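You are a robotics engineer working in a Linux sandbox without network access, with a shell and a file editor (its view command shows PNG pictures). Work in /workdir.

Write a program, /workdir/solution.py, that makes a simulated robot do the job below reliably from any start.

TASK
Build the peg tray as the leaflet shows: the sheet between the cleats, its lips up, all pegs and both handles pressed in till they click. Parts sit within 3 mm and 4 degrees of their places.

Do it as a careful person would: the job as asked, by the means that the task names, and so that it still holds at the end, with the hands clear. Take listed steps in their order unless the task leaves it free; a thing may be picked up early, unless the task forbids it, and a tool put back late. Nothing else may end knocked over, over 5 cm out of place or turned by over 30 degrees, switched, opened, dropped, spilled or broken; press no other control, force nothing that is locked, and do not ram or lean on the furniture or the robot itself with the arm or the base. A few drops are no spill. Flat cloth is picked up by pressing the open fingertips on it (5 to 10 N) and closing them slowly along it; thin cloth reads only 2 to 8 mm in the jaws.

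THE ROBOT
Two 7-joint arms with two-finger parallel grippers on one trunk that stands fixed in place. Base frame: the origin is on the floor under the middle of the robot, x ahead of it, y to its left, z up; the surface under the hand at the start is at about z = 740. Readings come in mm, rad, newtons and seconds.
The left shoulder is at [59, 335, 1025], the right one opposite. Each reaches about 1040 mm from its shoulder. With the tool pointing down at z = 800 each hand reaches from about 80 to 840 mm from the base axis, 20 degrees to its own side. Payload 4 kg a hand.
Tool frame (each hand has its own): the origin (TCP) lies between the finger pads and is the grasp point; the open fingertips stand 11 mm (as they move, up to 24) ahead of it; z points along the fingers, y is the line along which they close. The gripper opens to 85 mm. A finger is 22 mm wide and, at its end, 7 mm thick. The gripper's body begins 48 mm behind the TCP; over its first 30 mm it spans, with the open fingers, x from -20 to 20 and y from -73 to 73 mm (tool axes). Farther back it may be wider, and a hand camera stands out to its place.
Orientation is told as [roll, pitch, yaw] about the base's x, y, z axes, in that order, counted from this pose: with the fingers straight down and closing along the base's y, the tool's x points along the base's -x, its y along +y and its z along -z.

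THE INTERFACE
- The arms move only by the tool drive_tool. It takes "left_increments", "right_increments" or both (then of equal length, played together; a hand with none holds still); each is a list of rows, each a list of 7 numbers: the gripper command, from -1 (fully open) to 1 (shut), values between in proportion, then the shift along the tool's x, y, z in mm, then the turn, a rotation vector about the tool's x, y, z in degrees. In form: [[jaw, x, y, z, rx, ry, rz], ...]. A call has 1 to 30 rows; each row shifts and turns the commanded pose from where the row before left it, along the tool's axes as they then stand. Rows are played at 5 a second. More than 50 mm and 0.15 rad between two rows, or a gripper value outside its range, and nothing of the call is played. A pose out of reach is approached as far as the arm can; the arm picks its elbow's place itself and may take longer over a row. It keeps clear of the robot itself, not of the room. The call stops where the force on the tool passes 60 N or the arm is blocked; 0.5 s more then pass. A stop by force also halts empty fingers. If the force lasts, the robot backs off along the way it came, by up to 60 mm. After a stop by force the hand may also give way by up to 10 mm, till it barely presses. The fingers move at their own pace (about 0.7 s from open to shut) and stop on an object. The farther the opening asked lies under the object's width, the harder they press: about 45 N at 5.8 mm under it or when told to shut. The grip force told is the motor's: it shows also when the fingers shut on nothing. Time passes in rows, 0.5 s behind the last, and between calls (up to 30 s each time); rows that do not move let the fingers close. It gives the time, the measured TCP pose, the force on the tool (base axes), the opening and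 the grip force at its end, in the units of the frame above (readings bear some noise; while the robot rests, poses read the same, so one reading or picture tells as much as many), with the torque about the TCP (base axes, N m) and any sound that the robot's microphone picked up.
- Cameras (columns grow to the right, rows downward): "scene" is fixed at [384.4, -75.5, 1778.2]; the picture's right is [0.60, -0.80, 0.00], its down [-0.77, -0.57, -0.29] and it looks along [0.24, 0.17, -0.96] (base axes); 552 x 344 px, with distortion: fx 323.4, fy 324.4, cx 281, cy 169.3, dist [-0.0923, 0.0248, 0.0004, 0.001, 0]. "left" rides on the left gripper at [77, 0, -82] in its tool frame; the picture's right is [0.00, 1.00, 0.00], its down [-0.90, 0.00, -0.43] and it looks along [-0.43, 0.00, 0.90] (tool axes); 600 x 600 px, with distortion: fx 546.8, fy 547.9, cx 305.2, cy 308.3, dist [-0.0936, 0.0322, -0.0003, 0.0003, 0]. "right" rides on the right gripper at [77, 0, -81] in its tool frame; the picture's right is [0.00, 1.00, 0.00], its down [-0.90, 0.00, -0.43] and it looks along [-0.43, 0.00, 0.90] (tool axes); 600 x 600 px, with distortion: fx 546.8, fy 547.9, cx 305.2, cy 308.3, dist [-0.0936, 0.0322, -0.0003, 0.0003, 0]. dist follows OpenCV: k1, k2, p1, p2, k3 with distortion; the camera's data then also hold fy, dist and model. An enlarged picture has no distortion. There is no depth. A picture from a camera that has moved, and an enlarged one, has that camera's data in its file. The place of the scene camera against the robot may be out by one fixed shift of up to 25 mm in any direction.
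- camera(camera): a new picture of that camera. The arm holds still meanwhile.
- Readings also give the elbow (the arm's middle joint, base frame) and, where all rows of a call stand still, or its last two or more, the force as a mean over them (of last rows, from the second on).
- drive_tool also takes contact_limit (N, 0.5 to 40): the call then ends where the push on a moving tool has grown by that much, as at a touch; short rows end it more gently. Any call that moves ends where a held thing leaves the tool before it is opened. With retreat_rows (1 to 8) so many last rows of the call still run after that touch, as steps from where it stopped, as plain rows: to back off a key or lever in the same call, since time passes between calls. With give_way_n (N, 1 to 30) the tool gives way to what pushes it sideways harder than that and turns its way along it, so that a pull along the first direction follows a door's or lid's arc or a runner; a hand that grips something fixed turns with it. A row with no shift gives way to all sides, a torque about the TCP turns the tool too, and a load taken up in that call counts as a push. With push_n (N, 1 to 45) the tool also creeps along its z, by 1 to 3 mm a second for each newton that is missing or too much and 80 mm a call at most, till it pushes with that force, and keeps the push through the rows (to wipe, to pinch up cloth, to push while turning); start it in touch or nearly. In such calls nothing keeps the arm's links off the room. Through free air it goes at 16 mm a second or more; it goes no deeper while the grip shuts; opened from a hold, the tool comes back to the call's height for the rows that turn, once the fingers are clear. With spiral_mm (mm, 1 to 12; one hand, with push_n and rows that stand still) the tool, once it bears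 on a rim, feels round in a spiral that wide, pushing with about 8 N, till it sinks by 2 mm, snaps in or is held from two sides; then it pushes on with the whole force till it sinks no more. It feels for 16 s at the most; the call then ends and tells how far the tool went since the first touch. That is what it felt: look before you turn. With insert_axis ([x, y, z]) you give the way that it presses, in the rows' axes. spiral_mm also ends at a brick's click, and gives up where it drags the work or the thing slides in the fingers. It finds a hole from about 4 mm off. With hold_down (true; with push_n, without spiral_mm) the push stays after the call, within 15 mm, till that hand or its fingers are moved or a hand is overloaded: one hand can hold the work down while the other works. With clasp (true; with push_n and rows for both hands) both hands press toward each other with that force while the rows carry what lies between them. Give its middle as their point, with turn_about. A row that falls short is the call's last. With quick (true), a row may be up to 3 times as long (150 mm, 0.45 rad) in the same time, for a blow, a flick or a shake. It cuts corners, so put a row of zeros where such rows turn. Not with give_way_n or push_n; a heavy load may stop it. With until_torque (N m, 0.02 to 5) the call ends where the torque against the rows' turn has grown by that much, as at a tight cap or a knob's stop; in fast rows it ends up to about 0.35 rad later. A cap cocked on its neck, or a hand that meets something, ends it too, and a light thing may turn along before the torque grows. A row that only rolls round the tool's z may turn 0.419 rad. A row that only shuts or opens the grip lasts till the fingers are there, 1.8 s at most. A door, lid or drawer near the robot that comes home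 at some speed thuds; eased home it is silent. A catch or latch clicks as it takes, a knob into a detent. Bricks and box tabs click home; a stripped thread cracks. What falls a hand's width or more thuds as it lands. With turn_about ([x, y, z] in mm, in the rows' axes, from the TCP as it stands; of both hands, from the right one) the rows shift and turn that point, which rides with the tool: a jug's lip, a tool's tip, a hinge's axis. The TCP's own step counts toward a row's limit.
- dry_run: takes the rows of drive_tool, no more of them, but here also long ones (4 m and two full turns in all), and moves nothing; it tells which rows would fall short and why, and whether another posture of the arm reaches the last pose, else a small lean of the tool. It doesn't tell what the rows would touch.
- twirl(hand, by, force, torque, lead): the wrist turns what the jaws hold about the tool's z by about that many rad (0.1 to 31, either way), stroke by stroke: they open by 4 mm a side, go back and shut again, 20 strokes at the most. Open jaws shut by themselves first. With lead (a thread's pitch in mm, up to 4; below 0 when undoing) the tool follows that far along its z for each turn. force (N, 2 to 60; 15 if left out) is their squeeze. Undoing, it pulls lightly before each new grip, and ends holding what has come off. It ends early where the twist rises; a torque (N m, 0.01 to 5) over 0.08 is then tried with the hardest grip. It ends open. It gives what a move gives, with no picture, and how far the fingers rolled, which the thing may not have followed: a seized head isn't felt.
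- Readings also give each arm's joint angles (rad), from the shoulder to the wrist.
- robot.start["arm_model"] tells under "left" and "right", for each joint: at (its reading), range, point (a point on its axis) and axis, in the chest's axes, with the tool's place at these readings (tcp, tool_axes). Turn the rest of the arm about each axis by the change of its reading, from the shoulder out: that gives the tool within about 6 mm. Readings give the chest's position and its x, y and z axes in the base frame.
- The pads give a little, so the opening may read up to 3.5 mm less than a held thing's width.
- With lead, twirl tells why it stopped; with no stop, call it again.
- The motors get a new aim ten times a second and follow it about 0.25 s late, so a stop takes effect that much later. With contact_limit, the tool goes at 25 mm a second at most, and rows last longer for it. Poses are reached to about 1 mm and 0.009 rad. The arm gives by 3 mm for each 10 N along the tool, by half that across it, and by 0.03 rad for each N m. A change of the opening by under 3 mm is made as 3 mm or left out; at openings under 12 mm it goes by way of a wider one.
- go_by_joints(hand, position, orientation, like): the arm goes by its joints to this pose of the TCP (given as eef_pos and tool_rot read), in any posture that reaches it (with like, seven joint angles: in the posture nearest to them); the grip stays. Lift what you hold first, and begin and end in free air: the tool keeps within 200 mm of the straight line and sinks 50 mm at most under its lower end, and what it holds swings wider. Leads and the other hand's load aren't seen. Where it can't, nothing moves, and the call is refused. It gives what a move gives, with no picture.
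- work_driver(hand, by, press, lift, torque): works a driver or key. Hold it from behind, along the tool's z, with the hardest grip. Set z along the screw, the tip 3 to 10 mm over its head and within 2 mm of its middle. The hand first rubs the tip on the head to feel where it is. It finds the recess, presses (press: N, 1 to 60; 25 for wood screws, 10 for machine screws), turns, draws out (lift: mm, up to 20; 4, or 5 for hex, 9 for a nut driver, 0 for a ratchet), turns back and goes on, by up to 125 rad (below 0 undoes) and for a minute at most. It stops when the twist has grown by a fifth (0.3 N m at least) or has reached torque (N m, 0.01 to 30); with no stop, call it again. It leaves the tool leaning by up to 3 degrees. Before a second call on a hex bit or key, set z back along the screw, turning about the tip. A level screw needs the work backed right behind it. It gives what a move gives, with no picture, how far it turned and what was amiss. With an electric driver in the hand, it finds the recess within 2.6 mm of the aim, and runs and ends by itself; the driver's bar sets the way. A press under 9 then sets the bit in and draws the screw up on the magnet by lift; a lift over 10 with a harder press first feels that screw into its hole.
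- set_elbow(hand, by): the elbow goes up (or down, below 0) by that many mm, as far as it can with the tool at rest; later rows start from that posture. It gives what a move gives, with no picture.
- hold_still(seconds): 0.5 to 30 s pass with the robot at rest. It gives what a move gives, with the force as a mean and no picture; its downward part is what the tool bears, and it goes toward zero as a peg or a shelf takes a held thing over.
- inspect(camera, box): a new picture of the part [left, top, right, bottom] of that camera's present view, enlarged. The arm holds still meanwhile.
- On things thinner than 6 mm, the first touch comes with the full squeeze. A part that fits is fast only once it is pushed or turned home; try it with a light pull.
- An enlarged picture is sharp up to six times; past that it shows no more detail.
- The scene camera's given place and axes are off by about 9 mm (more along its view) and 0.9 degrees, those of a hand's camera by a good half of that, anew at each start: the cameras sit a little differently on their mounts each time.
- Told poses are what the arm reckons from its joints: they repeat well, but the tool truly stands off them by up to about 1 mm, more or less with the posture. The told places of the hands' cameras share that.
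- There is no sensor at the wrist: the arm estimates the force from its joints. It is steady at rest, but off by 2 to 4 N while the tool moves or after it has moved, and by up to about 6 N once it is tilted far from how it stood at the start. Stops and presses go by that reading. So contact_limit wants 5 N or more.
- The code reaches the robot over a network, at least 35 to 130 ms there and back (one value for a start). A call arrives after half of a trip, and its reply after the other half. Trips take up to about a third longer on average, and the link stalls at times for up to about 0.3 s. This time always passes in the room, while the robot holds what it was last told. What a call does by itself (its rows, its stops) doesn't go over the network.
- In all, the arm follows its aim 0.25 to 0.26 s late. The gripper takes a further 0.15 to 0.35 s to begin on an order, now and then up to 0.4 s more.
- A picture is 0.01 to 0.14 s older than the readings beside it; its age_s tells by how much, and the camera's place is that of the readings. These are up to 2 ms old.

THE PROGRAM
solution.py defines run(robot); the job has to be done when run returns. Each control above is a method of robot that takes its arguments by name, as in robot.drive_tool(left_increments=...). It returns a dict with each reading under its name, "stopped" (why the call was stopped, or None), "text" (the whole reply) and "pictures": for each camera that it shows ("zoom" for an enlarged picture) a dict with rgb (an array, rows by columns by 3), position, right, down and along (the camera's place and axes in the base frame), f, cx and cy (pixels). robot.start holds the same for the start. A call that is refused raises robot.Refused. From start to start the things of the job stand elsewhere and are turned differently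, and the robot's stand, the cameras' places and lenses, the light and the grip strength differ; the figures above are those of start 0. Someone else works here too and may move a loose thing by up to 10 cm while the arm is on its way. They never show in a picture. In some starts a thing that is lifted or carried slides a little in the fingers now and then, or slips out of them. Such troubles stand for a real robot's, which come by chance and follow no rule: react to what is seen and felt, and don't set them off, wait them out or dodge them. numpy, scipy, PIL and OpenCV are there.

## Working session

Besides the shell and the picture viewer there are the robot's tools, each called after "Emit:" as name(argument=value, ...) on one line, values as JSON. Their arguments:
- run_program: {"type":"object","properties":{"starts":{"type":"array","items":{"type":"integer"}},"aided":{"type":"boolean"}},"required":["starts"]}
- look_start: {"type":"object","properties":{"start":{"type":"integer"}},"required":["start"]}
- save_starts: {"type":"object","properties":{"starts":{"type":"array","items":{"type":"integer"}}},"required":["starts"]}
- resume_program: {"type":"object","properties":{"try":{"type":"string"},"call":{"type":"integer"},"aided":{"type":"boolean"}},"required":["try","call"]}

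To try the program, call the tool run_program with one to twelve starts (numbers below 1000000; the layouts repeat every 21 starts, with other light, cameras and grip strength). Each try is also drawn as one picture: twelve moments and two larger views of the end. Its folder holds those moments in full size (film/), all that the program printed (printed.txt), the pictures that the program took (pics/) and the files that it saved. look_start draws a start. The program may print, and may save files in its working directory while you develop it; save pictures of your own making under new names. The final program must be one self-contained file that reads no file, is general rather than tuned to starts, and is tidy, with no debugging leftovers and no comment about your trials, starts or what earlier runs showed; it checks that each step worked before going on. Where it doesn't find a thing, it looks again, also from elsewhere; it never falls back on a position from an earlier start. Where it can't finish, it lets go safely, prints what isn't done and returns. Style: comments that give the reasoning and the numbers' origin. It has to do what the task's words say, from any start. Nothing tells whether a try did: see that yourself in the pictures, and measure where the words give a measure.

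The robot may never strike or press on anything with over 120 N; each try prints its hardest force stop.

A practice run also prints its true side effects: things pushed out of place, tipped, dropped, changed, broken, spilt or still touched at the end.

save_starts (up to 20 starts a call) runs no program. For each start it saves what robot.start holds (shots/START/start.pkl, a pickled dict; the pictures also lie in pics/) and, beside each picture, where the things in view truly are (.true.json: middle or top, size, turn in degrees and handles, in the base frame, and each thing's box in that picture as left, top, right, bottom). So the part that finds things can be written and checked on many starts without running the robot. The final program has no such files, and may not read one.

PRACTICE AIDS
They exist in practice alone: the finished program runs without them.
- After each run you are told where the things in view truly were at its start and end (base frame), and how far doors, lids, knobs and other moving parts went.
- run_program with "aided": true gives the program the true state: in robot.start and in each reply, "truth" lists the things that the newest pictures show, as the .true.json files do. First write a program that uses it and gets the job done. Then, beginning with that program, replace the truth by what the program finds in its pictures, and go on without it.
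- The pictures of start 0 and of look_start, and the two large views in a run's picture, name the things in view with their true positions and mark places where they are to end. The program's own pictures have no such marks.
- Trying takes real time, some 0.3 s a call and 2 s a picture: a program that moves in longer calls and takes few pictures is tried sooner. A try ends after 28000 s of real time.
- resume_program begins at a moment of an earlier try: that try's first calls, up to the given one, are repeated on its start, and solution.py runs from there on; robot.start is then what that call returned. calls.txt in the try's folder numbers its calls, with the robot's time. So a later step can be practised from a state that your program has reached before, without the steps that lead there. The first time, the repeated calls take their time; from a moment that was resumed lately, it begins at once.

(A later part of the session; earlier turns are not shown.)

```bash
cd /workdir; ls; wc -l src/*.py dev/dbg.py; cat dev/mk.sh; cat src/1_head.py src/2_view.py
```

```text
__pycache__
dev
pics
runs
shots
solution.py
src
src_v1
src_v2
src_v3
src_v4
start0
  166 src/1_head.py
  317 src/2_view.py
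  282 src/3_solid.py
  306 src/4_arm.py
  131 src/5_cell.py
  149 src/6_sheet.py
  426 src/7_parts.py
   53 src/9_run.py
   56 dev/dbg.py
 1886 total
#!/bin/bash
# usage: mk.sh [experiment.py]
cd /workdir; cat src/[1-9]*.py dev/dbg.py $1 > solution.py; export OMP_NUM_THREADS=1; python3 -c "import solution"; python3 -m pyflakes solution.py 2>/dev/null | grep -i undefined
"""Builds the peg tray in the leaflet's order: sheet, six pegs, two handles.

Lengths are in mm, angles in rad, poses are 4 x 4 matrices in the base frame.
A part's own origin lies where it meets the face that it sits on, z up; the
long side of board, sheet and handle is x.
"""
import contextlib
import functools
import itertools

import cv2
import numpy as np
from scipy.ndimage import binary_closing, binary_dilation, binary_opening
from scipy.ndimage import map_coordinates, maximum_filter, minimum_filter
from scipy.optimize import least_squares
from scipy.spatial.transform import Rotation

DEG = np.pi / 180
UP = np.array([0.0, 0.0, 1.0])

# The parts' sizes, measured in the hand cameras' pictures and by touch.
TABLE_Z = 740.0
BOARD_Z = TABLE_Z + 16.0
PEG_STAND_Z, HANDLE_STAND_Z, LUG_Z = TABLE_Z + 18.0, TABLE_Z + 16.0, TABLE_Z + 8.0
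CLEAR_Z = TABLE_Z + 130.0      # with the TCP here, the fingertips pass 40 mm over the handles
INLAND_X = 660.0               # 190 mm from the table's front edge
BOARD_HALF = np.array([168.0, 105.0])
BOARD_CORNERS = np.array([[x, y, 0.0] for x in (-168, 168) for y in (-105, 105)])
SHEET_HALF = np.array([140.0, 95.0])
SHEET_THICK = 2.0
LIP_Y = SHEET_HALF[1] - SHEET_THICK / 2
PEG_HOLES = np.array([[x, y, 0.0] for x in (-100, 0, 100) for y in (-49, 49)])
HANDLE_HOLES = np.array([[x, y, 0.0] for x in (-157, 157) for y in (-50, 50)])
PEG_HOLE_R, HANDLE_HOLE_R, SHEET_HOLE_R = 6.4, 4.3, 7.0
HEAD_R, HEAD_SIDE, HEAD_TOP, STEM_R, STEM_LONG = 12.9, 10.5, 20.0, 6.0, 13.0
BAR_R, BAR_Z, LEG_X, BEND_R, COLLAR_R, PIN_R, PIN_LONG = 4.9, 44.0, 50.0, 10.0, 6.5, 4.0, 11.0

# The robot: shoulders from the task, link lengths from its arm model.
SHOULDER = {"left": np.array([59.0, 335.0, 1025.0]), "right": np.array([59.0, -335.0, 1025.0])}
UPPER_ARM, FOREARM = 420.8, 314.5
WRIST_BACK = 309.4      # from the TCP back to the wrist's bend
ARM_REACH = 712.0       # shoulder to wrist; 735 is dead straight and can't be steered
ARM_FOLD = 275.0        # the elbow's joint ends at 243
FINGERTIP = 23.5        # ahead of the TCP at openings under 40 mm
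JAW_ROOM = 4.5          # between each finger and a part that it is to take
POINTING_DOWN = np.diag([-1.0, 1.0, -1.0])
CAMERA_LEAN = 25.5 * DEG    # between the fingers and the hand camera's line of sight


class Setback(Exception):
    """A step didn't work; it may work when it is begun again."""
    tries = 1


class Impasse(Setback):
    """Nothing was moved, so another try is much less likely to help; it counts as several."""
    tries = 5


def wrap(angle):
    return (angle + np.pi) % (2 * np.pi) - np.pi


def unit(v):
    return v / np.maximum(np.linalg.norm(v, axis=-1, keepdims=True), 1e-9)


def turn(vector):
    return Rotation.from_rotvec(vector).as_matrix()


def pose(position=(0, 0, 0), axes=np.eye(3)):
    """One pose, or a stack of them; so too in shifted, nudged and apply."""
    out = np.zeros(np.broadcast_shapes(np.shape(position)[:-1], np.shape(axes)[:-2]) + (4, 4))
    out[..., :3, :3], out[..., :3, 3], out[..., 3, 3] = axes, position, 1
    return out


def turned(axis, angles):
    """Poses that are turned by these angles about x (0), y (1) or z (2)."""
    return pose(axes=turn(np.multiply.outer(angles, np.eye(3)[axis])))


def chained(*stacks):
    """Every product of one pose from each stack."""
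    out = np.eye(4)[None]
    for stack in stacks:
        out = (out[:, None] @ np.reshape(stack, (-1, 4, 4))).reshape(-1, 4, 4)
    return out


def upright(x, y, z, yaw=0.0):
    return pose((x, y, z), turn(yaw * UP))


def yaw_of(frame):
    """The turn about the vertical that is left when the tilt is taken out."""
    return np.arctan2(frame[..., 1, 0] - frame[..., 0, 1], frame[..., 0, 0] + frame[..., 1, 1])


def heading_of(way):
    return np.arctan2(way[..., 1], way[..., 0])


def tilt_of(frame):
    return np.arccos(np.clip(frame[2, 2], -1, 1))


def apply(frame, points):
    origin = frame[:3, 3] if frame.ndim == 2 else frame[:, None, :3, 3]
    return np.asarray(points, float) @ np.swapaxes(frame[..., :3, :3], -1, -2) + origin


def inverse(frame):
    return np.linalg.inv(frame)


def shifted(frame, by):
    return pose(frame[..., :3, 3] + by, frame[..., :3, :3])


def nudged(frame, six):
    """The frame, moved along and turned about its own axes."""
    six = np.asarray(six, float)
    return frame @ pose(six[..., :3], turn(six[..., 3:]))


def swung(frame, pivot, six):
    """The frame, moved along and turned about the axes of the pose pivot."""
    return nudged(pivot, six) @ inverse(pivot) @ frame


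def gap(a, b):
    """Distance and angle between two poses."""
    return (np.linalg.norm(a[:3, 3] - b[:3, 3]),
            Rotation.from_matrix(a[:3, :3].T @ b[:3, :3]).magnitude())


def circle(count):
    a = np.linspace(0, 2 * np.pi, count, endpoint=False)
    return np.stack([np.cos(a), np.sin(a), 0 * a], -1)


def steps(first, last, step):
    """Angles that are given in degrees, the last one included."""
    return np.arange(first, last + step / 2, step) * DEG


def grid(xs, ys, z=0.0):
    return np.array([[x, y, z] for x in xs for y in ys], float)


def hand_boxes(opening):
    """Low and high corners (tool axes) of boxes that hold the hand: two for each finger, then
    the links, the body, the wrist and the camera. From the task and the other hand's pictures."""
    half = opening / 2
    # The fingers swing on 57 mm links, so their tips draw back as they open.
    tip = FINGERTIP - 57 + np.sqrt(57 ** 2 - (half - 5) ** 2)
    finger = np.array([[[-11, half, tip - 38], [11, half + 7, tip]],
                       [[-8, half, tip - 45], [8, half + 13, tip - 6]]])
    links = min(half + 42, 75)
    return np.concatenate([finger, np.sort(finger * [1, -1, 1], 1),
                           [[[-18, -links, -48], [18, links, tip - 42]], [[-20, -73, -78], [20, 73, -48]],
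                            [[-45, -45, -200], [45, 45, -78]], [[20, -25, -125], [105, 25, -65]]]])


# ---------------------------------------------------------------- pictures

def told_frame(picture):
    u, _, v = np.linalg.svd(np.c_[picture["right"], picture["down"], picture["along"]])
    return pose(picture["position"], u @ v)


def hidden(eye, points, tool, opening, margin=1.5):
    """Which points that hand hides from the eye."""
    to_tool = inverse(tool)
    eye = apply(to_tool, eye)
    way = apply(to_tool, points) - eye + 1e-9
    behind = np.zeros(way.shape[:-1], bool)
    for low, high in hand_boxes(opening):
        a, b = (low - margin - eye) / way, (high + margin - eye) / way
        enter, leave = np.minimum(a, b).max(-1), np.maximum(a, b).min(-1)
        behind |= (0 < enter) & (enter < np.minimum(leave, 1))
    return behind


class View:
    """One picture with the geometry of its camera, and the hands (tool, opening) that may be in it."""

    def __init__(self, picture, mount_error=np.zeros(6), hands=()):
        self.rgb = np.asarray(picture["rgb"], np.float32)
        self.size = np.array(self.rgb.shape[1::-1])
        self.told = told_frame(picture)
        self.frame = nudged(self.told, mount_error)
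        self.focal = np.array([picture["f"], picture.get("fy", picture["f"])])
        self.centre = np.array([picture["cx"], picture["cy"]])
        self.lens = np.asarray(picture.get("dist", np.zeros(5)), float)
        self.hands = hands
        soft = cv2.GaussianBlur(self.rgb, (0, 0), 0.7)
        # The root keeps the glints on metal from outweighing its outline.
        root = 20 * np.sqrt(soft + 4)
        self.slopes = np.concatenate([np.gradient(root, axis=1), np.gradient(root, axis=0)], -1)
        # Ratios of colours hold under any light; the 8 keeps the grain of black out.
        self.log = np.log(soft + 8)

    @property
    def eye(self):
        return self.frame[:3, 3]

    def _distort(self, n):
        x, y = n[..., 0], n[..., 1]
        r = x * x + y * y
        k1, k2, p1, p2, k3 = self.lens
        g = 1 + r * (k1 + r * (k2 + r * k3))
        return np.stack([x * g + 2 * p1 * x * y + p2 * (r + 2 * x * x),
                         y * g + p1 * (r + 2 * y * y) + 2 * p2 * x * y], -1)

    def pixel(self, points):
        q = (np.asarray(points, float) - self.eye) @ self.frame[:3, :3]
        n = np.clip(q[..., :2] / np.maximum(q[..., 2:], 1e-3), -2, 2)
        return self._distort(n) * self.focal + self.centre

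    def ray(self, pixels):
        wanted = (np.asarray(pixels, float) - self.centre) / self.focal
        n = wanted.copy()
        for _ in range(8):
            n += wanted - self._distort(n)
        return unit(np.concatenate([n, np.ones(n.shape[:-1] + (1,))], -1) @ self.frame[:3, :3].T)

    def at_height(self, pixels, z):
        d = self.ray(pixels)
        return self.eye + d * ((z - self.eye[2]) / np.minimum(d[..., 2:], -0.05))

    def scale(self, point):
        """Pixels for each mm at that point."""
        return self.focal[0] / max((point - self.eye) @ self.frame[:3, 2], 1.0)

    def shows(self, points):
        """Which points lie in the picture and aren't behind a hand."""
        px = self.pixel(points)
        seen = np.all((px > 3) & (px < self.size - 4), -1)
        for tool, opening in self.hands:
            seen &= ~hidden(self.eye, points, tool, opening)
        return seen

    @staticmethod
    def _sample(image, pixels):
        flat = np.asarray(pixels).reshape(-1, 2).T[::-1]
        out = [map_coordinates(image[..., c], flat, order=1, mode="nearest")
               for c in range(image.shape[2])]
        return np.stack(out, -1).reshape(np.shape(pixels)[:-1] + (-1,))

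    def colour(self, points):
        return self._sample(self.log, self.pixel(points))

    def edge_strength(self, pixels, normals):
        """Change of colour for each pixel across an edge, whichever side is the brighter."""
        s = self._sample(self.slopes, pixels)
        return np.linalg.norm(s[..., :3] * normals[..., :1] + s[..., 3:] * normals[..., 1:], axis=-1)

    def clear_to(self, point):
        """For each pixel, whether the sight is free as far as that point."""
        coarse = np.stack(np.meshgrid(*(np.arange(2, size, 4) for size in self.size)), -1)
        seen = self.shows(self.eye + self.ray(coarse) * np.linalg.norm(point - self.eye))
        return cv2.resize(seen.astype(np.uint8), tuple(self.size), interpolation=cv2.INTER_NEAREST) > 0

    def lines(self):
        """0 to 1 for each of eight directions and each pixel: how plain an edge lies across it."""
        across = np.array([np.linalg.norm(self.slopes[..., :3] * x + self.slopes[..., 3:] * y, axis=-1)
                           for x, y, _ in circle(16)[:8].astype(np.float32)])
        plain = np.maximum(across - np.roll(across, 4, 0), 0)
        return plain / (plain + 5)

    def judge(self, point, slack):
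        """A function that tells, from 0 to 1, how well each pixel of an outline near that point lies
        on the edge of something grey, give or take slack mm. Colour tells on the table, sharp
        lines tell on the grey sheet. Where the sight isn't clear, it says what a faint edge would."""
        clear, slack = self.clear_to(point), slack * self.scale(point)
        window = (2 * round(0.6 * slack) + 1,) * 2
        lines = np.stack([cv2.blur(cv2.dilate(line, np.ones(window)), window) for line in self.lines], -1)

        def score(pixels, normals):
            inner, on, outer = (tuple(np.clip(pixels + side * normals + 0.5, 0, self.size - 1).astype(int).T[::-1])
                                for side in (-slack, 0, slack))
            direction = np.round(np.arctan2(normals[:, 1:], normals[:, :1]) * 8 / np.pi).astype(int) % 8
            both = (parting(self.log[inner], self.log[outer]) + lines[(*on, direction)]) / 2
            return np.where(clear[inner] & clear[outer], both, 0.35).mean(0)
        return score

    def best_shift(self, pixels, normals, reach):
        """The shift that lays an outline on the picture's edges."""
        span = np.arange(-np.ceil(reach), np.ceil(reach) + 1)
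        shifts = grid(span, span)[:, :2]
        strength = self.edge_strength(pixels + shifts[:, None], normals)
        # The root lets an edge all the way round count for more than a short, hard one.
        return shifts[np.sqrt(strength).mean(1).argmax()]

    def edges(self, pixels, normals, reach):
        """The edge across each outline point, and whether there is one."""
        span = np.arange(-reach, reach + 0.01, 0.25)
        strength = self.edge_strength(pixels[:, None] + normals[:, None] * span[:, None],
                                      normals[:, None])
        peak = strength.max(1, keepdims=True)
        near = abs(span - span[strength.argmax(1)][:, None]) <= 1.25
        weight = np.maximum(strength - 0.7 * peak, 1e-9) * near
        offset = (weight * span).sum(1) / weight.sum(1)
        found = (peak[:, 0] > 4) & (abs(offset) < reach - 0.4)    # grain gives up to 3
        return pixels + normals * offset[:, None], found

    def from_above(self, z, step):
        """The picture laid out on the table's plan at height z: points, colours, what's seen."""
        corners = self.at_height(grid((0, self.size[0]), (0, self.size[1]))[:, :2], z)
        low = np.maximum(corners.min(0)[:2], [380, -600])     # a little more than the table
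        high = np.maximum(np.minimum(corners.max(0)[:2], [1150, 1000]), low + 4 * step)
        x, y = np.meshgrid(np.arange(low[0], high[0], step), np.arange(low[1], high[1], step))
        points = np.stack([x, y, 0 * x + z], -1)
        px = self.pixel(points).astype(np.float32)
        blur = max(0.4 * step * self.scale(points.mean((0, 1))), 0.3)
        colours = cv2.remap(cv2.GaussianBlur(self.log, (0, 0), min(blur, 3)), px[..., 0], px[..., 1],
                            cv2.INTER_LINEAR, borderMode=cv2.BORDER_REPLICATE)
        return points, colours, self.shows(points)


# With log colours, 2G - R - B is 0.5 on the table and 0.05 on grey; R - B is 1.3 on the board.
def is_yellow(c):
    return c[..., 0] - c[..., 2] > 0.6


def is_green(c):
    return (2 * c[..., 1] - c[..., 0] - c[..., 2] > 0.27) & ~is_yellow(c)


def is_blue(c):
    return (c[..., 2] - c[..., 0] > 0.1) & ~is_green(c)


def is_grey(c):
    return ~is_green(c) & ~is_yellow(c)


def is_metal(c):
    return is_grey(c) & ~is_blue(c)


def patch_means(image, step, span):
    """Offsets (mm) about a point of a plan picture, and a function that gives for each of
    its points the mean over a patch of these offsets."""
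    count = int(span / step)
    around = np.stack(np.meshgrid(*[np.arange(-count, count + 1) * step] * 2), -1)
    image = np.ascontiguousarray(image, np.float32)
    return around, lambda patch: cv2.filter2D(image, -1, (patch / patch.sum()).astype(np.float32))


def peaks(score, least, apart, most):
    """Flat indices of the best local peaks."""
    found = np.flatnonzero((score == maximum_filter(score, 2 * apart + 1)) & (score > least))
    return found[np.argsort(-score.flat[found])][:most]


def parting(inner, outer):
    """0 to 1: how well two colours tell of the edge of something grey."""
    change = np.linalg.norm(inner - outer, axis=-1)
    return change / (change + 0.2) * np.where(is_metal(inner), 1, 0.3)


def beside(colours, step, offset):
    """For each point of a plan picture, the colour that lies so many mm from it."""
    return cv2.warpAffine(colours, np.c_[np.eye(2), -offset[:2] / step], colours.shape[1::-1],
                          borderMode=cv2.BORDER_REPLICATE)


def spots(view, z, step=2.0):
    """Scores and poses at height z of grey spots as big as a peg's head, which is about
    as round from the side as from above."""
    points, colours, seen = view.from_above(z, step)
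    edges = np.sort([parting(beside(colours, step, 8.5 * way), beside(colours, step, 16 * way))
                     for way in circle(16)], 0)
    score = edges[2:10].mean(0) * seen * is_metal(colours)      # a spot has an edge all round, but for its stem
    return [(score.flat[k], pose(points.reshape(-1, 3)[k])) for k in peaks(score, 0.3, 8, 20)]


def bars(view, z, step=2.0, legs=True):
    """Scores and poses at height z of grey, straight bars as long and thick as a handle's.
    Lips and edges look much the same, so two legs to one side add to the score."""
    points, colours, seen = view.from_above(z, step)
    yaws, ridges, fits = steps(0, 177, 3), [], []
    for yaw in yaws:
        left, right = (beside(colours, step, side * turn(yaw * UP)[:, 1]) for side in (-8.5, 8.5))
        ridges.append(np.minimum(parting(colours, left), parting(colours, right)).astype(np.float32))

    def along(ridge, yaw, xs, ys):
        return np.mean([beside(ridge, step, at) for at in grid(xs, ys) @ turn(yaw * UP).T], 0)

    for yaw, ridge, crossing in zip(yaws, ridges, np.roll(ridges, len(yaws) // 2, 0)):
        fits.append(along(ridge, yaw, range(-44, 45, 4), [0]))
        if legs:
            ends = [[along(crossing, yaw, [x], side * np.arange(14, 40, 5)) for x in (-LEG_X, LEG_X)] for side in (-1, 1)]
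            fits[-1] += 0.5 * np.min(ends, 1).max(0)
    best, score = np.argmax(fits, 0), np.max(fits, 0) * seen
    return [(score.flat[k], upright(*points.reshape(-1, 3)[k], yaws[best.flat[k]])) for k in peaks(score, 0.4, 10, 20)]


def rim(view, frame, hole, radius, reach):
    """The pixel of a hole's middle, sought within reach mm of its place in frame; or None."""
    ring = circle(40)
    middle = apply(frame, hole)
    seen = view.shows(apply(frame, hole + radius * ring))
    if seen.mean() < 0.7:
        return None
    ring = ring[seen]
    pixels = view.pixel(apply(frame, hole + radius * ring))
    along = view.pixel(apply(frame, hole + radius * ring + 0.1 * np.cross(UP, ring))) - pixels
    normals = unit(along[:, ::-1] * [1, -1])
    scale = view.scale(middle)
    shift = view.best_shift(pixels, normals, reach * scale)
    edge, found = view.edges(pixels + shift, normals, 1.5 + 0.4 * scale)
    if found.sum() < 24:
        return None
    off, lines = ((edge - pixels) * normals).sum(1)[found], np.c_[normals, np.ones(len(ring))][found]
    fit = least_squares(lambda x: lines @ x - off, [*shift, 0], loss="cauchy", f_scale=0.3)
    if (abs(fit.fun) < 0.5 + 0.1 * scale).sum() < 24 or abs(fit.x[2]) > 0.7 + 0.4 * scale:
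        return None
    return view.pixel(middle) + fit.x[:2]


# How far each of a pose's six numbers may stray in a fit: free, or held.
FLAT = np.array([50, 50, 1e-3, 1e-6, 1e-6, 1.0])
NEARLY_FLAT = np.array([50, 50, 5, 0.013, 0.013, 1.0])
LOOSE = np.array([50, 50, 50, 1.0, 1.0, 1.0])


class Plate:
    """A flat thing that is known by the colour along its border and by its holes."""

    def __init__(self, holes, radii, half=None, border=None, own_colour=None):
        self.holes, self.radii = np.array(holes, float), np.array(radii)
        self.half, self.border, self.own_colour = half, border, own_colour

    def search(self, view, z, step=3.0):
        """Its pose to about 3 mm and 1 degree anywhere in the picture, or None: a template
        asks for its own colour just inside the outline and for another just outside."""
        points, colours, seen = view.from_above(z, step)
        # Unseen places don't vote; the margin keeps the picture's edge from being mirrored.
        votes = np.pad(np.where(self.own_colour(colours), 1, -1) * seen, 70)
        around, mean = patch_means(votes, step, np.hypot(*self.half) + 26)
        best = (0.45, None)     # 1 is a full match, half of the outline in sight gives 0.5
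        for yaw in steps(0, 178, 2):
            out = abs(around @ turn(yaw * UP)[:2, :2]) - self.half
            inside = (out.max(-1) < 0) & (out > -self.border).any(-1)
            outside = (out.max(-1) > 0) & (out.max(-1) < 18)
            match = (mean(inside) - mean(outside))[70:-70, 70:-70] / 2
            if match.max() > best[0]:
                best = (match.max(), upright(*points.reshape(-1, 3)[match.argmax()], yaw))
        return best[1]

    def sightings(self, view, frame, reach):
        """Hole numbers with the pixels at which these holes are seen."""
        found = {i: rim(view, frame, hole, radius, reach)
                 for i, (hole, radius) in enumerate(zip(self.holes, self.radii))}
        return {i: px for i, px in found.items() if px is not None}

    def measure(self, view, frame, reach=3, freedom=FLAT, least=2):
        """The pose fitted to the holes near frame's, with the holes used; or (None, {})."""
        seen = self.sightings(view, frame, reach)
        while len(seen) >= least:
            holes, pixels = self.holes[list(seen)], np.array(list(seen.values()))
            fit = least_squares(
                lambda x: np.r_[(view.pixel(apply(nudged(frame, x * freedom), holes)) - pixels).ravel(), x],
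                np.zeros(6), method="lm")
            fitted = nudged(frame, fit.x * freedom)
            miss = np.hypot(*fit.fun[:-6].reshape(-1, 2).T) / view.scale(fitted[:3, 3])
            if miss.max() < 0.15 * reach + 0.01 * np.ptp(holes, axis=0).max():
                return fitted, seen
            del seen[list(seen)[miss.argmax()]]
        return None, {}


# The sheet leaves 28 mm at the board's ends bare, and 10 along its sides.
BOARD = Plate(np.r_[PEG_HOLES, HANDLE_HOLES], [PEG_HOLE_R] * 6 + [HANDLE_HOLE_R] * 4,
              BOARD_HALF, np.array([24, 8]), is_yellow)
SHEET = Plate(PEG_HOLES, [SHEET_HOLE_R] * 6, SHEET_HALF, np.array([30, 30]), is_grey)
BOARD_ENDS = Plate(HANDLE_HOLES, [HANDLE_HOLE_R] * 4)
```

```bash
cd /workdir; cat src/3_solid.py
```

```text
def lathe(profile, at=(0, 0, 0)):
    """Points of a round, convex piece with this (radius, height) profile."""
    return np.concatenate([circle(48) * r + z * UP for r, z in profile]) + at


def rod(a, b):
    """Points of a piece of the handle's wire from a to b, with round ends."""
    ball = lathe([(BAR_R * np.cos(t), BAR_R * np.sin(t)) for t in np.linspace(-90, 90, 13) * DEG])
    return np.r_[ball + a, ball + b]


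class Solid:
    """A peg or a handle: convex pieces whose outline is laid on the edges in pictures."""

    def __init__(self, body, pins, middle):
        self.body, self.pins, self.middle = body, pins, middle * UP
        self.points = np.concatenate(body + pins)[::3]

    def pivot(self, frame, axes=np.eye(3)):
        return pose(apply(frame, self.middle), axes)

    def outline(self, view, frame, sunk=False):
        """Points (own axes) where the line of sight grazes it, and the outline's normals there.
        The pins of a sunk part are in their holes."""
        hulls = []
        for piece in self.body + ([] if sunk else self.pins):
            px = view.pixel(apply(frame, piece))
            order = cv2.convexHull(px.astype(np.float32), returnPoints=False)[:, 0]
            sides = np.roll(px[order], -1, 0) - px[order]
            hulls.append((piece[order], px[order], sides, unit(sides[:, ::-1] * [1, -1])))
        spacing = max(1.5 * view.scale(frame[:3, 3]), 2.0)
        points, normals = [], []
        for own, (corners, px, sides, outward) in enumerate(hulls):
            run = np.r_[0, np.cumsum(np.linalg.norm(sides, axis=1))]
            at = np.arange(0, run[-1], spacing)
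            k = np.searchsorted(run, at, "right") - 1
            part = ((at - run[k]) / np.maximum(run[k + 1] - run[k], 1e-9))[:, None]
            here = px[k] + part * sides[k]
            free = np.ones(len(at), bool)
            for other, (_, px2, _, outward2) in enumerate(hulls):
                if other != own:
                    free &= (here @ outward2.T - (px2 * outward2).sum(1)).max(1) > -0.1
            points.append((corners[k] + part * (np.roll(corners, -1, 0)[k] - corners[k]))[free])
            normals.append(outward[k][free])
        return np.concatenate(points), np.concatenate(normals)

    def match(self, view, judge, frame, tries, sunk):
        """How well the outline that it has at frame lies on edges at each of these like poses."""
        points, normals = self.outline(view, frame, sunk)
        some = slice(None, None, 1 + len(points) // 70)
        return judge(view.pixel(apply(tries, points[some])), normals[some])

    def search(self, views, frames, axes, spread, sunk=False):
        """The best fit and its mark, from rough poses that may be off by spread (along and about
        these axes, through its middle). Random tries close in; the worse half drops out each round."""
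        chance = np.random.default_rng(0)
        runs = [(0, frame, frame, np.zeros(6)) for frame in frames] * max(1, 8 // len(frames))
        for shrink, slack in ((1, 2.5), (0.6, 2.0), (0.35, 1.5), (0.2, 1.0), (0.1, 0.7)):
            judges = [view.judge(apply(frames[0], self.middle), slack) for view in views]
            for k, (_, now, rough, x) in enumerate(runs):
                xs = np.vstack([x, x + shrink * chance.normal(size=(400, 6))])
                tries = swung(rough, self.pivot(rough, axes), xs * spread)
                scores = np.mean([self.match(*pair, now, tries, sunk) for pair in zip(views, judges)], 0)
                scores -= 0.003 * (xs ** 2).sum(1)      # of two like matches, the nearer one wins
                runs[k] = scores.max(), tries[scores.argmax()], rough, xs[scores.argmax()]
            runs = sorted(runs, key=lambda run: -run[0])[:max(4, len(runs) // 2)]
        return max((self.fit(views, run[1], axes, spread, 0, sunk) for run in runs[:4]), key=lambda fit: fit[1])

    def fit(self, views, frame, axes, spread, reach=0.0, sunk=False):
        """The pose near frame that fits the outline, and a mark from 0 to 1 for the fit. It finds
        edges that are about 1 mm off, and reach mm more. Each view may also shift a little, as its
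        camera's place is unsure; less than the 0.5 mm that it is, for a view's errors hang together."""
        pivot, x = self.pivot(frame, axes), np.zeros(6 + 2 * len(views))
        scales = [view.scale(frame[:3, 3]) for view in views]

        def placed(x):
            return swung(frame, pivot, x[:6] * spread)

        def pixels(x, k, points):
            return views[k].pixel(apply(placed(x), points)) + 0.1 * scales[k] * x[6 + 2 * k:8 + 2 * k]

        def misses(x):
            return np.concatenate([((pixels(x, k, points) - edge) * normals).sum(1)
                                   for k, points, normals, edge in matches])

        for first, window in ((True, 1.0), (False, 0.7), (False, 0.5)):
            matches, count = [], 0
            for k, (view, scale) in enumerate(zip(views, scales)):
                points, normals = self.outline(view, placed(x), sunk)
                seen = view.shows(apply(placed(x), points))
                if seen.sum() < 8:
                    return frame, 0.0
                points, normals = points[seen], normals[seen]
                near = pixels(x, k, points)
                if first and reach:
                    some = slice(None, None, 1 + len(points) // 80)
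                    near += view.best_shift(near[some], normals[some], reach * scale)
                edge, found = view.edges(near, normals, 1.5 + window * scale)
                # An edge is found to about 0.4 px, and the model is right to about 0.1 mm.
                matches.append((k, points[found], normals[found] / (0.4 + 0.1 * scale), edge[found]))
                count += len(points)
            # Least squares, weighted anew each time so that stray edges count little.
            weight = np.ones(len(misses(x)))
            for _ in range(4):
                x = least_squares(lambda x: np.r_[misses(x) * weight, x], x, method="lm").x
                weight = 1 / np.sqrt(1 + (misses(x) / (1.2 if first else 0.7)) ** 2)
        found = placed(x)
        likeness = [self.match(view, view.judge(apply(found, self.middle), 1.5), found, found[None], sunk) for view in views]
        return found, (np.mean(likeness) + (abs(misses(x)) < 1.4).sum() / count) / 2


def holds_on(axes, angles, across, deep):
    """Tool poses that pinch a round piece across the y of these poses, with the fingers at these
    angles to their z and the piece so far across the pads and so deep in them; and their costs.
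    A pad's corner reaches where its middle would put the fingertips on the ground, but holds less well."""
    touch = grid(across, deep)[:, [0, 2, 1]]
    tools = chained(axes, turned(1, angles), pose(axes=POINTING_DOWN), pose(touch * [-1, 0, 1] - FINGERTIP * UP))
    costs = 1.5 / touch[:, 2] + 1 / (11 - abs(touch[:, 0]))
    return tools, np.tile(costs, len(tools) // len(touch))


class Kind(Solid):
    """A sort of part, with the ways in which it can be held and can lie."""

    def __init__(self, *shape):
        super().__init__(*shape)
        self.holds, self.costs, self.widths = np.zeros((0, 4, 4)), np.zeros(0), np.zeros(0)
        self.true = np.zeros(0, bool)

    def add_holds(self, tools, costs, width, true=True):
        """Only in a true hold does the part keep the pose that it was taken in."""
        self.holds, self.costs = np.r_[self.holds, tools], np.r_[self.costs, costs]
        self.widths, self.true = np.r_[self.widths, [width] * len(costs)], np.r_[self.true, [true] * len(costs)]

    def lying_on(self, frames, z):
        return shifted(frames, (z - apply(frames, self.points)[..., 2].min(-1, keepdims=True)) * UP)


class Peg(Kind):
    name, span, pin_long, top, seen_at, stand_z = "peg", 120, STEM_LONG, HEAD_TOP, 12, PEG_STAND_Z
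    holes = Plate([[0, 0, 0]], [SHEET_HOLE_R])
    twins = turned(2, steps(0, 350, 10))
    # It comes to rest on rim and stem, on the head's side, or on the dome.
    rests = chained(turned(2, steps(0, 315, 45)), turned(1, np.array([58, 90, 127]) * DEG))
    attitudes = np.concatenate([chained(turned(2, steps(0, 359, 360 / count)[:count]), turned(1, tilt * DEG))
                                for tilt, count in ((0, 1), (30, 5), (58, 9), (90, 10), (127, 8), (158, 4), (180, 1))])
    # The spreads of its pose about where it is seen from afar, and about its place in the jaws (y).
    astray, slide = np.array([4, 4, 7, 0.2, 0.2, 0.2]), np.array([3.5, 1.2, 4, 0.015, 0.12, 0])
    candidates = staticmethod(spots)

    def __init__(self):
        dome = [(HEAD_R * np.cos(t), HEAD_SIDE + (HEAD_TOP - HEAD_SIDE) * np.sin(t)) for t in steps(0, 90, 10)]
        stem = [(STEM_R, 0), (STEM_R, 1.5 - STEM_LONG), (STEM_R - 1.5, -STEM_LONG)]
        super().__init__([lathe([(HEAD_R, 0)] + dome)], [lathe(stem)], 8)
        self.add_holds(*holds_on(pose(6.5 * UP), steps(-180, 175, 5), (-5, 0, 5), (3, 4, 5.7, 9)), 2 * HEAD_R)
        # Against a wall the jaws can't straddle the head. Pinched aslant or end to end, it can be carried off.
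        for slant in np.r_[steps(-90, -15, 15), steps(15, 90, 15)]:
            reach = self.points @ turned(0, slant)[:3, 1]
            ends = [self.points[side * reach > (side * reach).max() - 0.7].mean(0) for side in (-1, 1)]
            tools, costs = holds_on(pose(np.mean(ends, 0)) @ turned(0, slant), steps(-180, 165, 15), (-5, 0, 5), (3.5, 9))
            self.add_holds(tools, costs + 1, round(np.ptp(reach)), False)


class Handle(Kind):
    name, span, pin_long, top, seen_at, stand_z = "handle", 190, PIN_LONG, BAR_Z + BAR_R, 15, HANDLE_STAND_Z
    holes = Plate(grid((-LEG_X, LEG_X), [0]), [HANDLE_HOLE_R] * 2)
    twins = turned(2, np.array([0, np.pi]))
    rests = chained(turned(2, steps(0, 330, 30)), turned(0, 92 * DEG))
    attitudes = chained(turned(1, steps(-14, 14, 14)), turned(0, steps(0, 340, 20)))
    astray, slide = np.array([7, 3, 12, 0.15, 0.12, 0.04]), np.array([4, 3, 4, 0.15, 0.08, 0.04])
    candidates = staticmethod(bars)

    def __init__(self):
        bend = [np.array([LEG_X - BEND_R + BEND_R * np.sin(t), 0, BAR_Z - BEND_R + BEND_R * np.cos(t)])
                for t in steps(0, 90, 22.5)] + [np.array([LEG_X, 0, BAR_R])]
        line = [p * [-1, 1, 1] for p in bend[::-1]] + bend
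        feet = grid((-LEG_X, LEG_X), [0])
        pin = [(PIN_R, 0), (PIN_R, 1 - PIN_LONG), (PIN_R - 1, -PIN_LONG)]
        super().__init__([rod(a, b) for a, b in zip(line, line[1:])]
                         + [lathe([(COLLAR_R, 0), (COLLAR_R, 3)], at) for at in feet],
                         [lathe(pin, at) for at in feet], BAR_Z)
        angles = np.r_[steps(-144, -36, 6), steps(36, 144, 6)]
        bar = chained(pose(BAR_Z * UP), turned(1, np.pi / 2), turned(2, steps(0, 354, 6)))
        self.add_holds(*holds_on(bar, angles, (-5, 0, 5), (3.2, 13)), 2 * BAR_R)
        # Lying flat, it can be stood up only by a leg. The rest of it has to keep off the open hand.
        leg = chained(pose([LEG_X, 0, 22]), turned(2, steps(0, 354, 6)))
        tools, costs = holds_on(leg, angles, (-6.5, 0, 6.5), (1.8, 3.2, 8))
        wire = np.concatenate([np.linspace(a, b, 1 + int(np.linalg.norm(a - b) / 3)) for a, b in zip(line, line[1:])]
                              + [at + 4 * circle(6) for at in feet])
        wire, free = apply(inverse(tools), wire), True
        for low, high in hand_boxes(2 * (BAR_R + JAW_ROOM)):
            free &= np.linalg.norm(wire - np.clip(wire, low, high), axis=-1).min(1) > BAR_R + 1.5
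        self.add_holds(tools[free], costs[free] + 1, 2 * BAR_R)


PEG, HANDLE = Peg(), Handle()


# ---------------------------------------------------------------- the table

def box_points(low, high, spacing, faces=1):
    """Points on a box's faces, or only on its edges, where two faces meet."""
    points = np.array(list(itertools.product(*(np.linspace(a, b, 2 + int((b - a) / spacing)) for a, b in zip(low, high)))))
    return points[((points == low) | (points == high)).sum(1) >= faces]


class Terrain:
    """What stands on the table, as heights over its plan."""
    STEP, CORNER, CELLS = 2.0, np.array([380, -600]), np.array([385, 800])

    def __init__(self):
        self.seen, self.bare = np.zeros((2, *self.CELLS[::-1]), bool)
        self.plan = np.stack(np.meshgrid(*map(np.arange, self.CELLS)), -1) * self.STEP + self.CORNER
        self.stands = np.zeros(self.seen.shape)     # about each stand, the height of its top
        self.height = self.barred = None

    def cells(self, points):
        """Rows and columns."""
        index = np.clip((points[..., :2] - self.CORNER) / self.STEP + 0.5, 0, self.CELLS - 1).astype(int)
        return index[..., 1], index[..., 0]

    def under(self, points, margin=0.0):
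        """The cells under a convex thing, and within a margin of it."""
        mask = np.zeros(self.seen.shape, np.uint8)
        around = points[:, None] + margin * circle(8)
        cv2.fillConvexPoly(mask, cv2.convexHull(np.stack(self.cells(around)[::-1], -1).reshape(-1, 2).astype(np.int32)), 1)
        return mask > 0

    def learn(self, view):
        """Where any view shows the table's green, nothing big stands."""
        points, colours, seen = view.from_above(TABLE_Z, self.STEP)
        self.seen[self.cells(points[seen])] = True
        self.bare[self.cells(points[seen & is_green(colours)])] = True

    def draw(self, board, parts):
        """Sets up the heights for the board with its sheet, and these (kind, pose) of parts."""
        def slab(half, z, y=0.0):
            return apply(board, grid((-half[0], half[0]), (y - half[1], y + half[1]), z))

        taken, tray = self.seen & ~self.bare, self.under(slab(BOARD_HALF, 0), 12)
        stands = binary_closing(taken & (self.stands > 0) & ~tray, np.ones((5, 5)))
        blocks = binary_dilation(binary_opening(stands, np.ones((13, 13))))     # a lug is 16 mm wide
        self.height = np.where(stands, np.where(blocks, self.stands, LUG_Z), TABLE_Z)
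        # The board, the cleats' ring, the sheet in it and its lips.
        for points in ([slab(BOARD_HALF, 0), slab(SHEET_HALF + 8, 4), slab(SHEET_HALF, SHEET_THICK)]
                       + [slab((SHEET_HALF[0], 1), 20, y) for y in (-LIP_Y, LIP_Y)]):
            self.height[self.under(points)] = points[0, 2]
        for kind, frame in parts:
            for points in (apply(frame, piece) for piece in kind.body):
                self.height = np.maximum(self.height, self.under(points) * points[:, 2].max())
        # Anything else that is wider than a part is the floor beyond the edge or, farther
        # back, the leaflet, whose face rises by 3 in 1 to 270 mm.
        self.barred = binary_opening(taken & ~tray & (self.stands == 0), np.ones((21, 21)))
        inside = self.STEP * cv2.distanceTransform((self.barred | ~self.seen).astype(np.uint8), cv2.DIST_L2, 5)
        behind = self.barred & (self.plan[..., 0] > board[0, 3])
        self.height = np.maximum(self.height, behind * (TABLE_Z + np.minimum(3 * inside, 270)))

    def clears(self, tools, width):
        """Where the hand can come along its fingers to these poses and shut on that width."""
        shut, wide = hand_boxes(width), hand_boxes(width + 2 * JAW_ROOM)
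        left = np.arange(len(tools))
        for k, (low, high) in enumerate(zip(np.minimum(shut, wide)[:, 0], np.maximum(shut, wide)[:, 1])):
            # Fingers are tested along their edges; the big boxes more coarsely, with a wider berth.
            spacing, berth, faces = (4.5, 3, 2) if k < 4 else (16, 11, 1)
            height = maximum_filter(self.height, berth) + 1.1
            points = box_points(low, high, spacing, faces)
            for some in (points[points[:, 2] == high[2]], points, points[points[:, 2] == high[2]] - 40 * UP):
                placed = apply(tools[left], some)
                left = left[(placed[..., 2] > height[self.cells(placed)]).all(1)]
        return np.isin(np.arange(len(tools)), left)

    def lifts(self, tools, points):
        """How far each of these poses has to be raised for the points (tool axes) to pass 7 mm
        over all that lies within 12 mm of them."""
        placed = apply(tools, points)
        return (maximum_filter(self.height, 13)[self.cells(placed)] + 7 - placed[..., 2]).max(1).clip(0)

    def free_spot(self, near):
        """A point with 100 mm of bare table all round it, or as much as can be had near that one."""
        room = self.STEP * cv2.distanceTransform((self.bare & (self.height == TABLE_Z)).astype(np.uint8), cv2.DIST_L2, 5)
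        score = np.minimum(room, 100) - 0.15 * np.linalg.norm(self.plan - near, axis=-1)
        return np.r_[self.plan.reshape(-1, 2)[score.argmax()], TABLE_Z]
```

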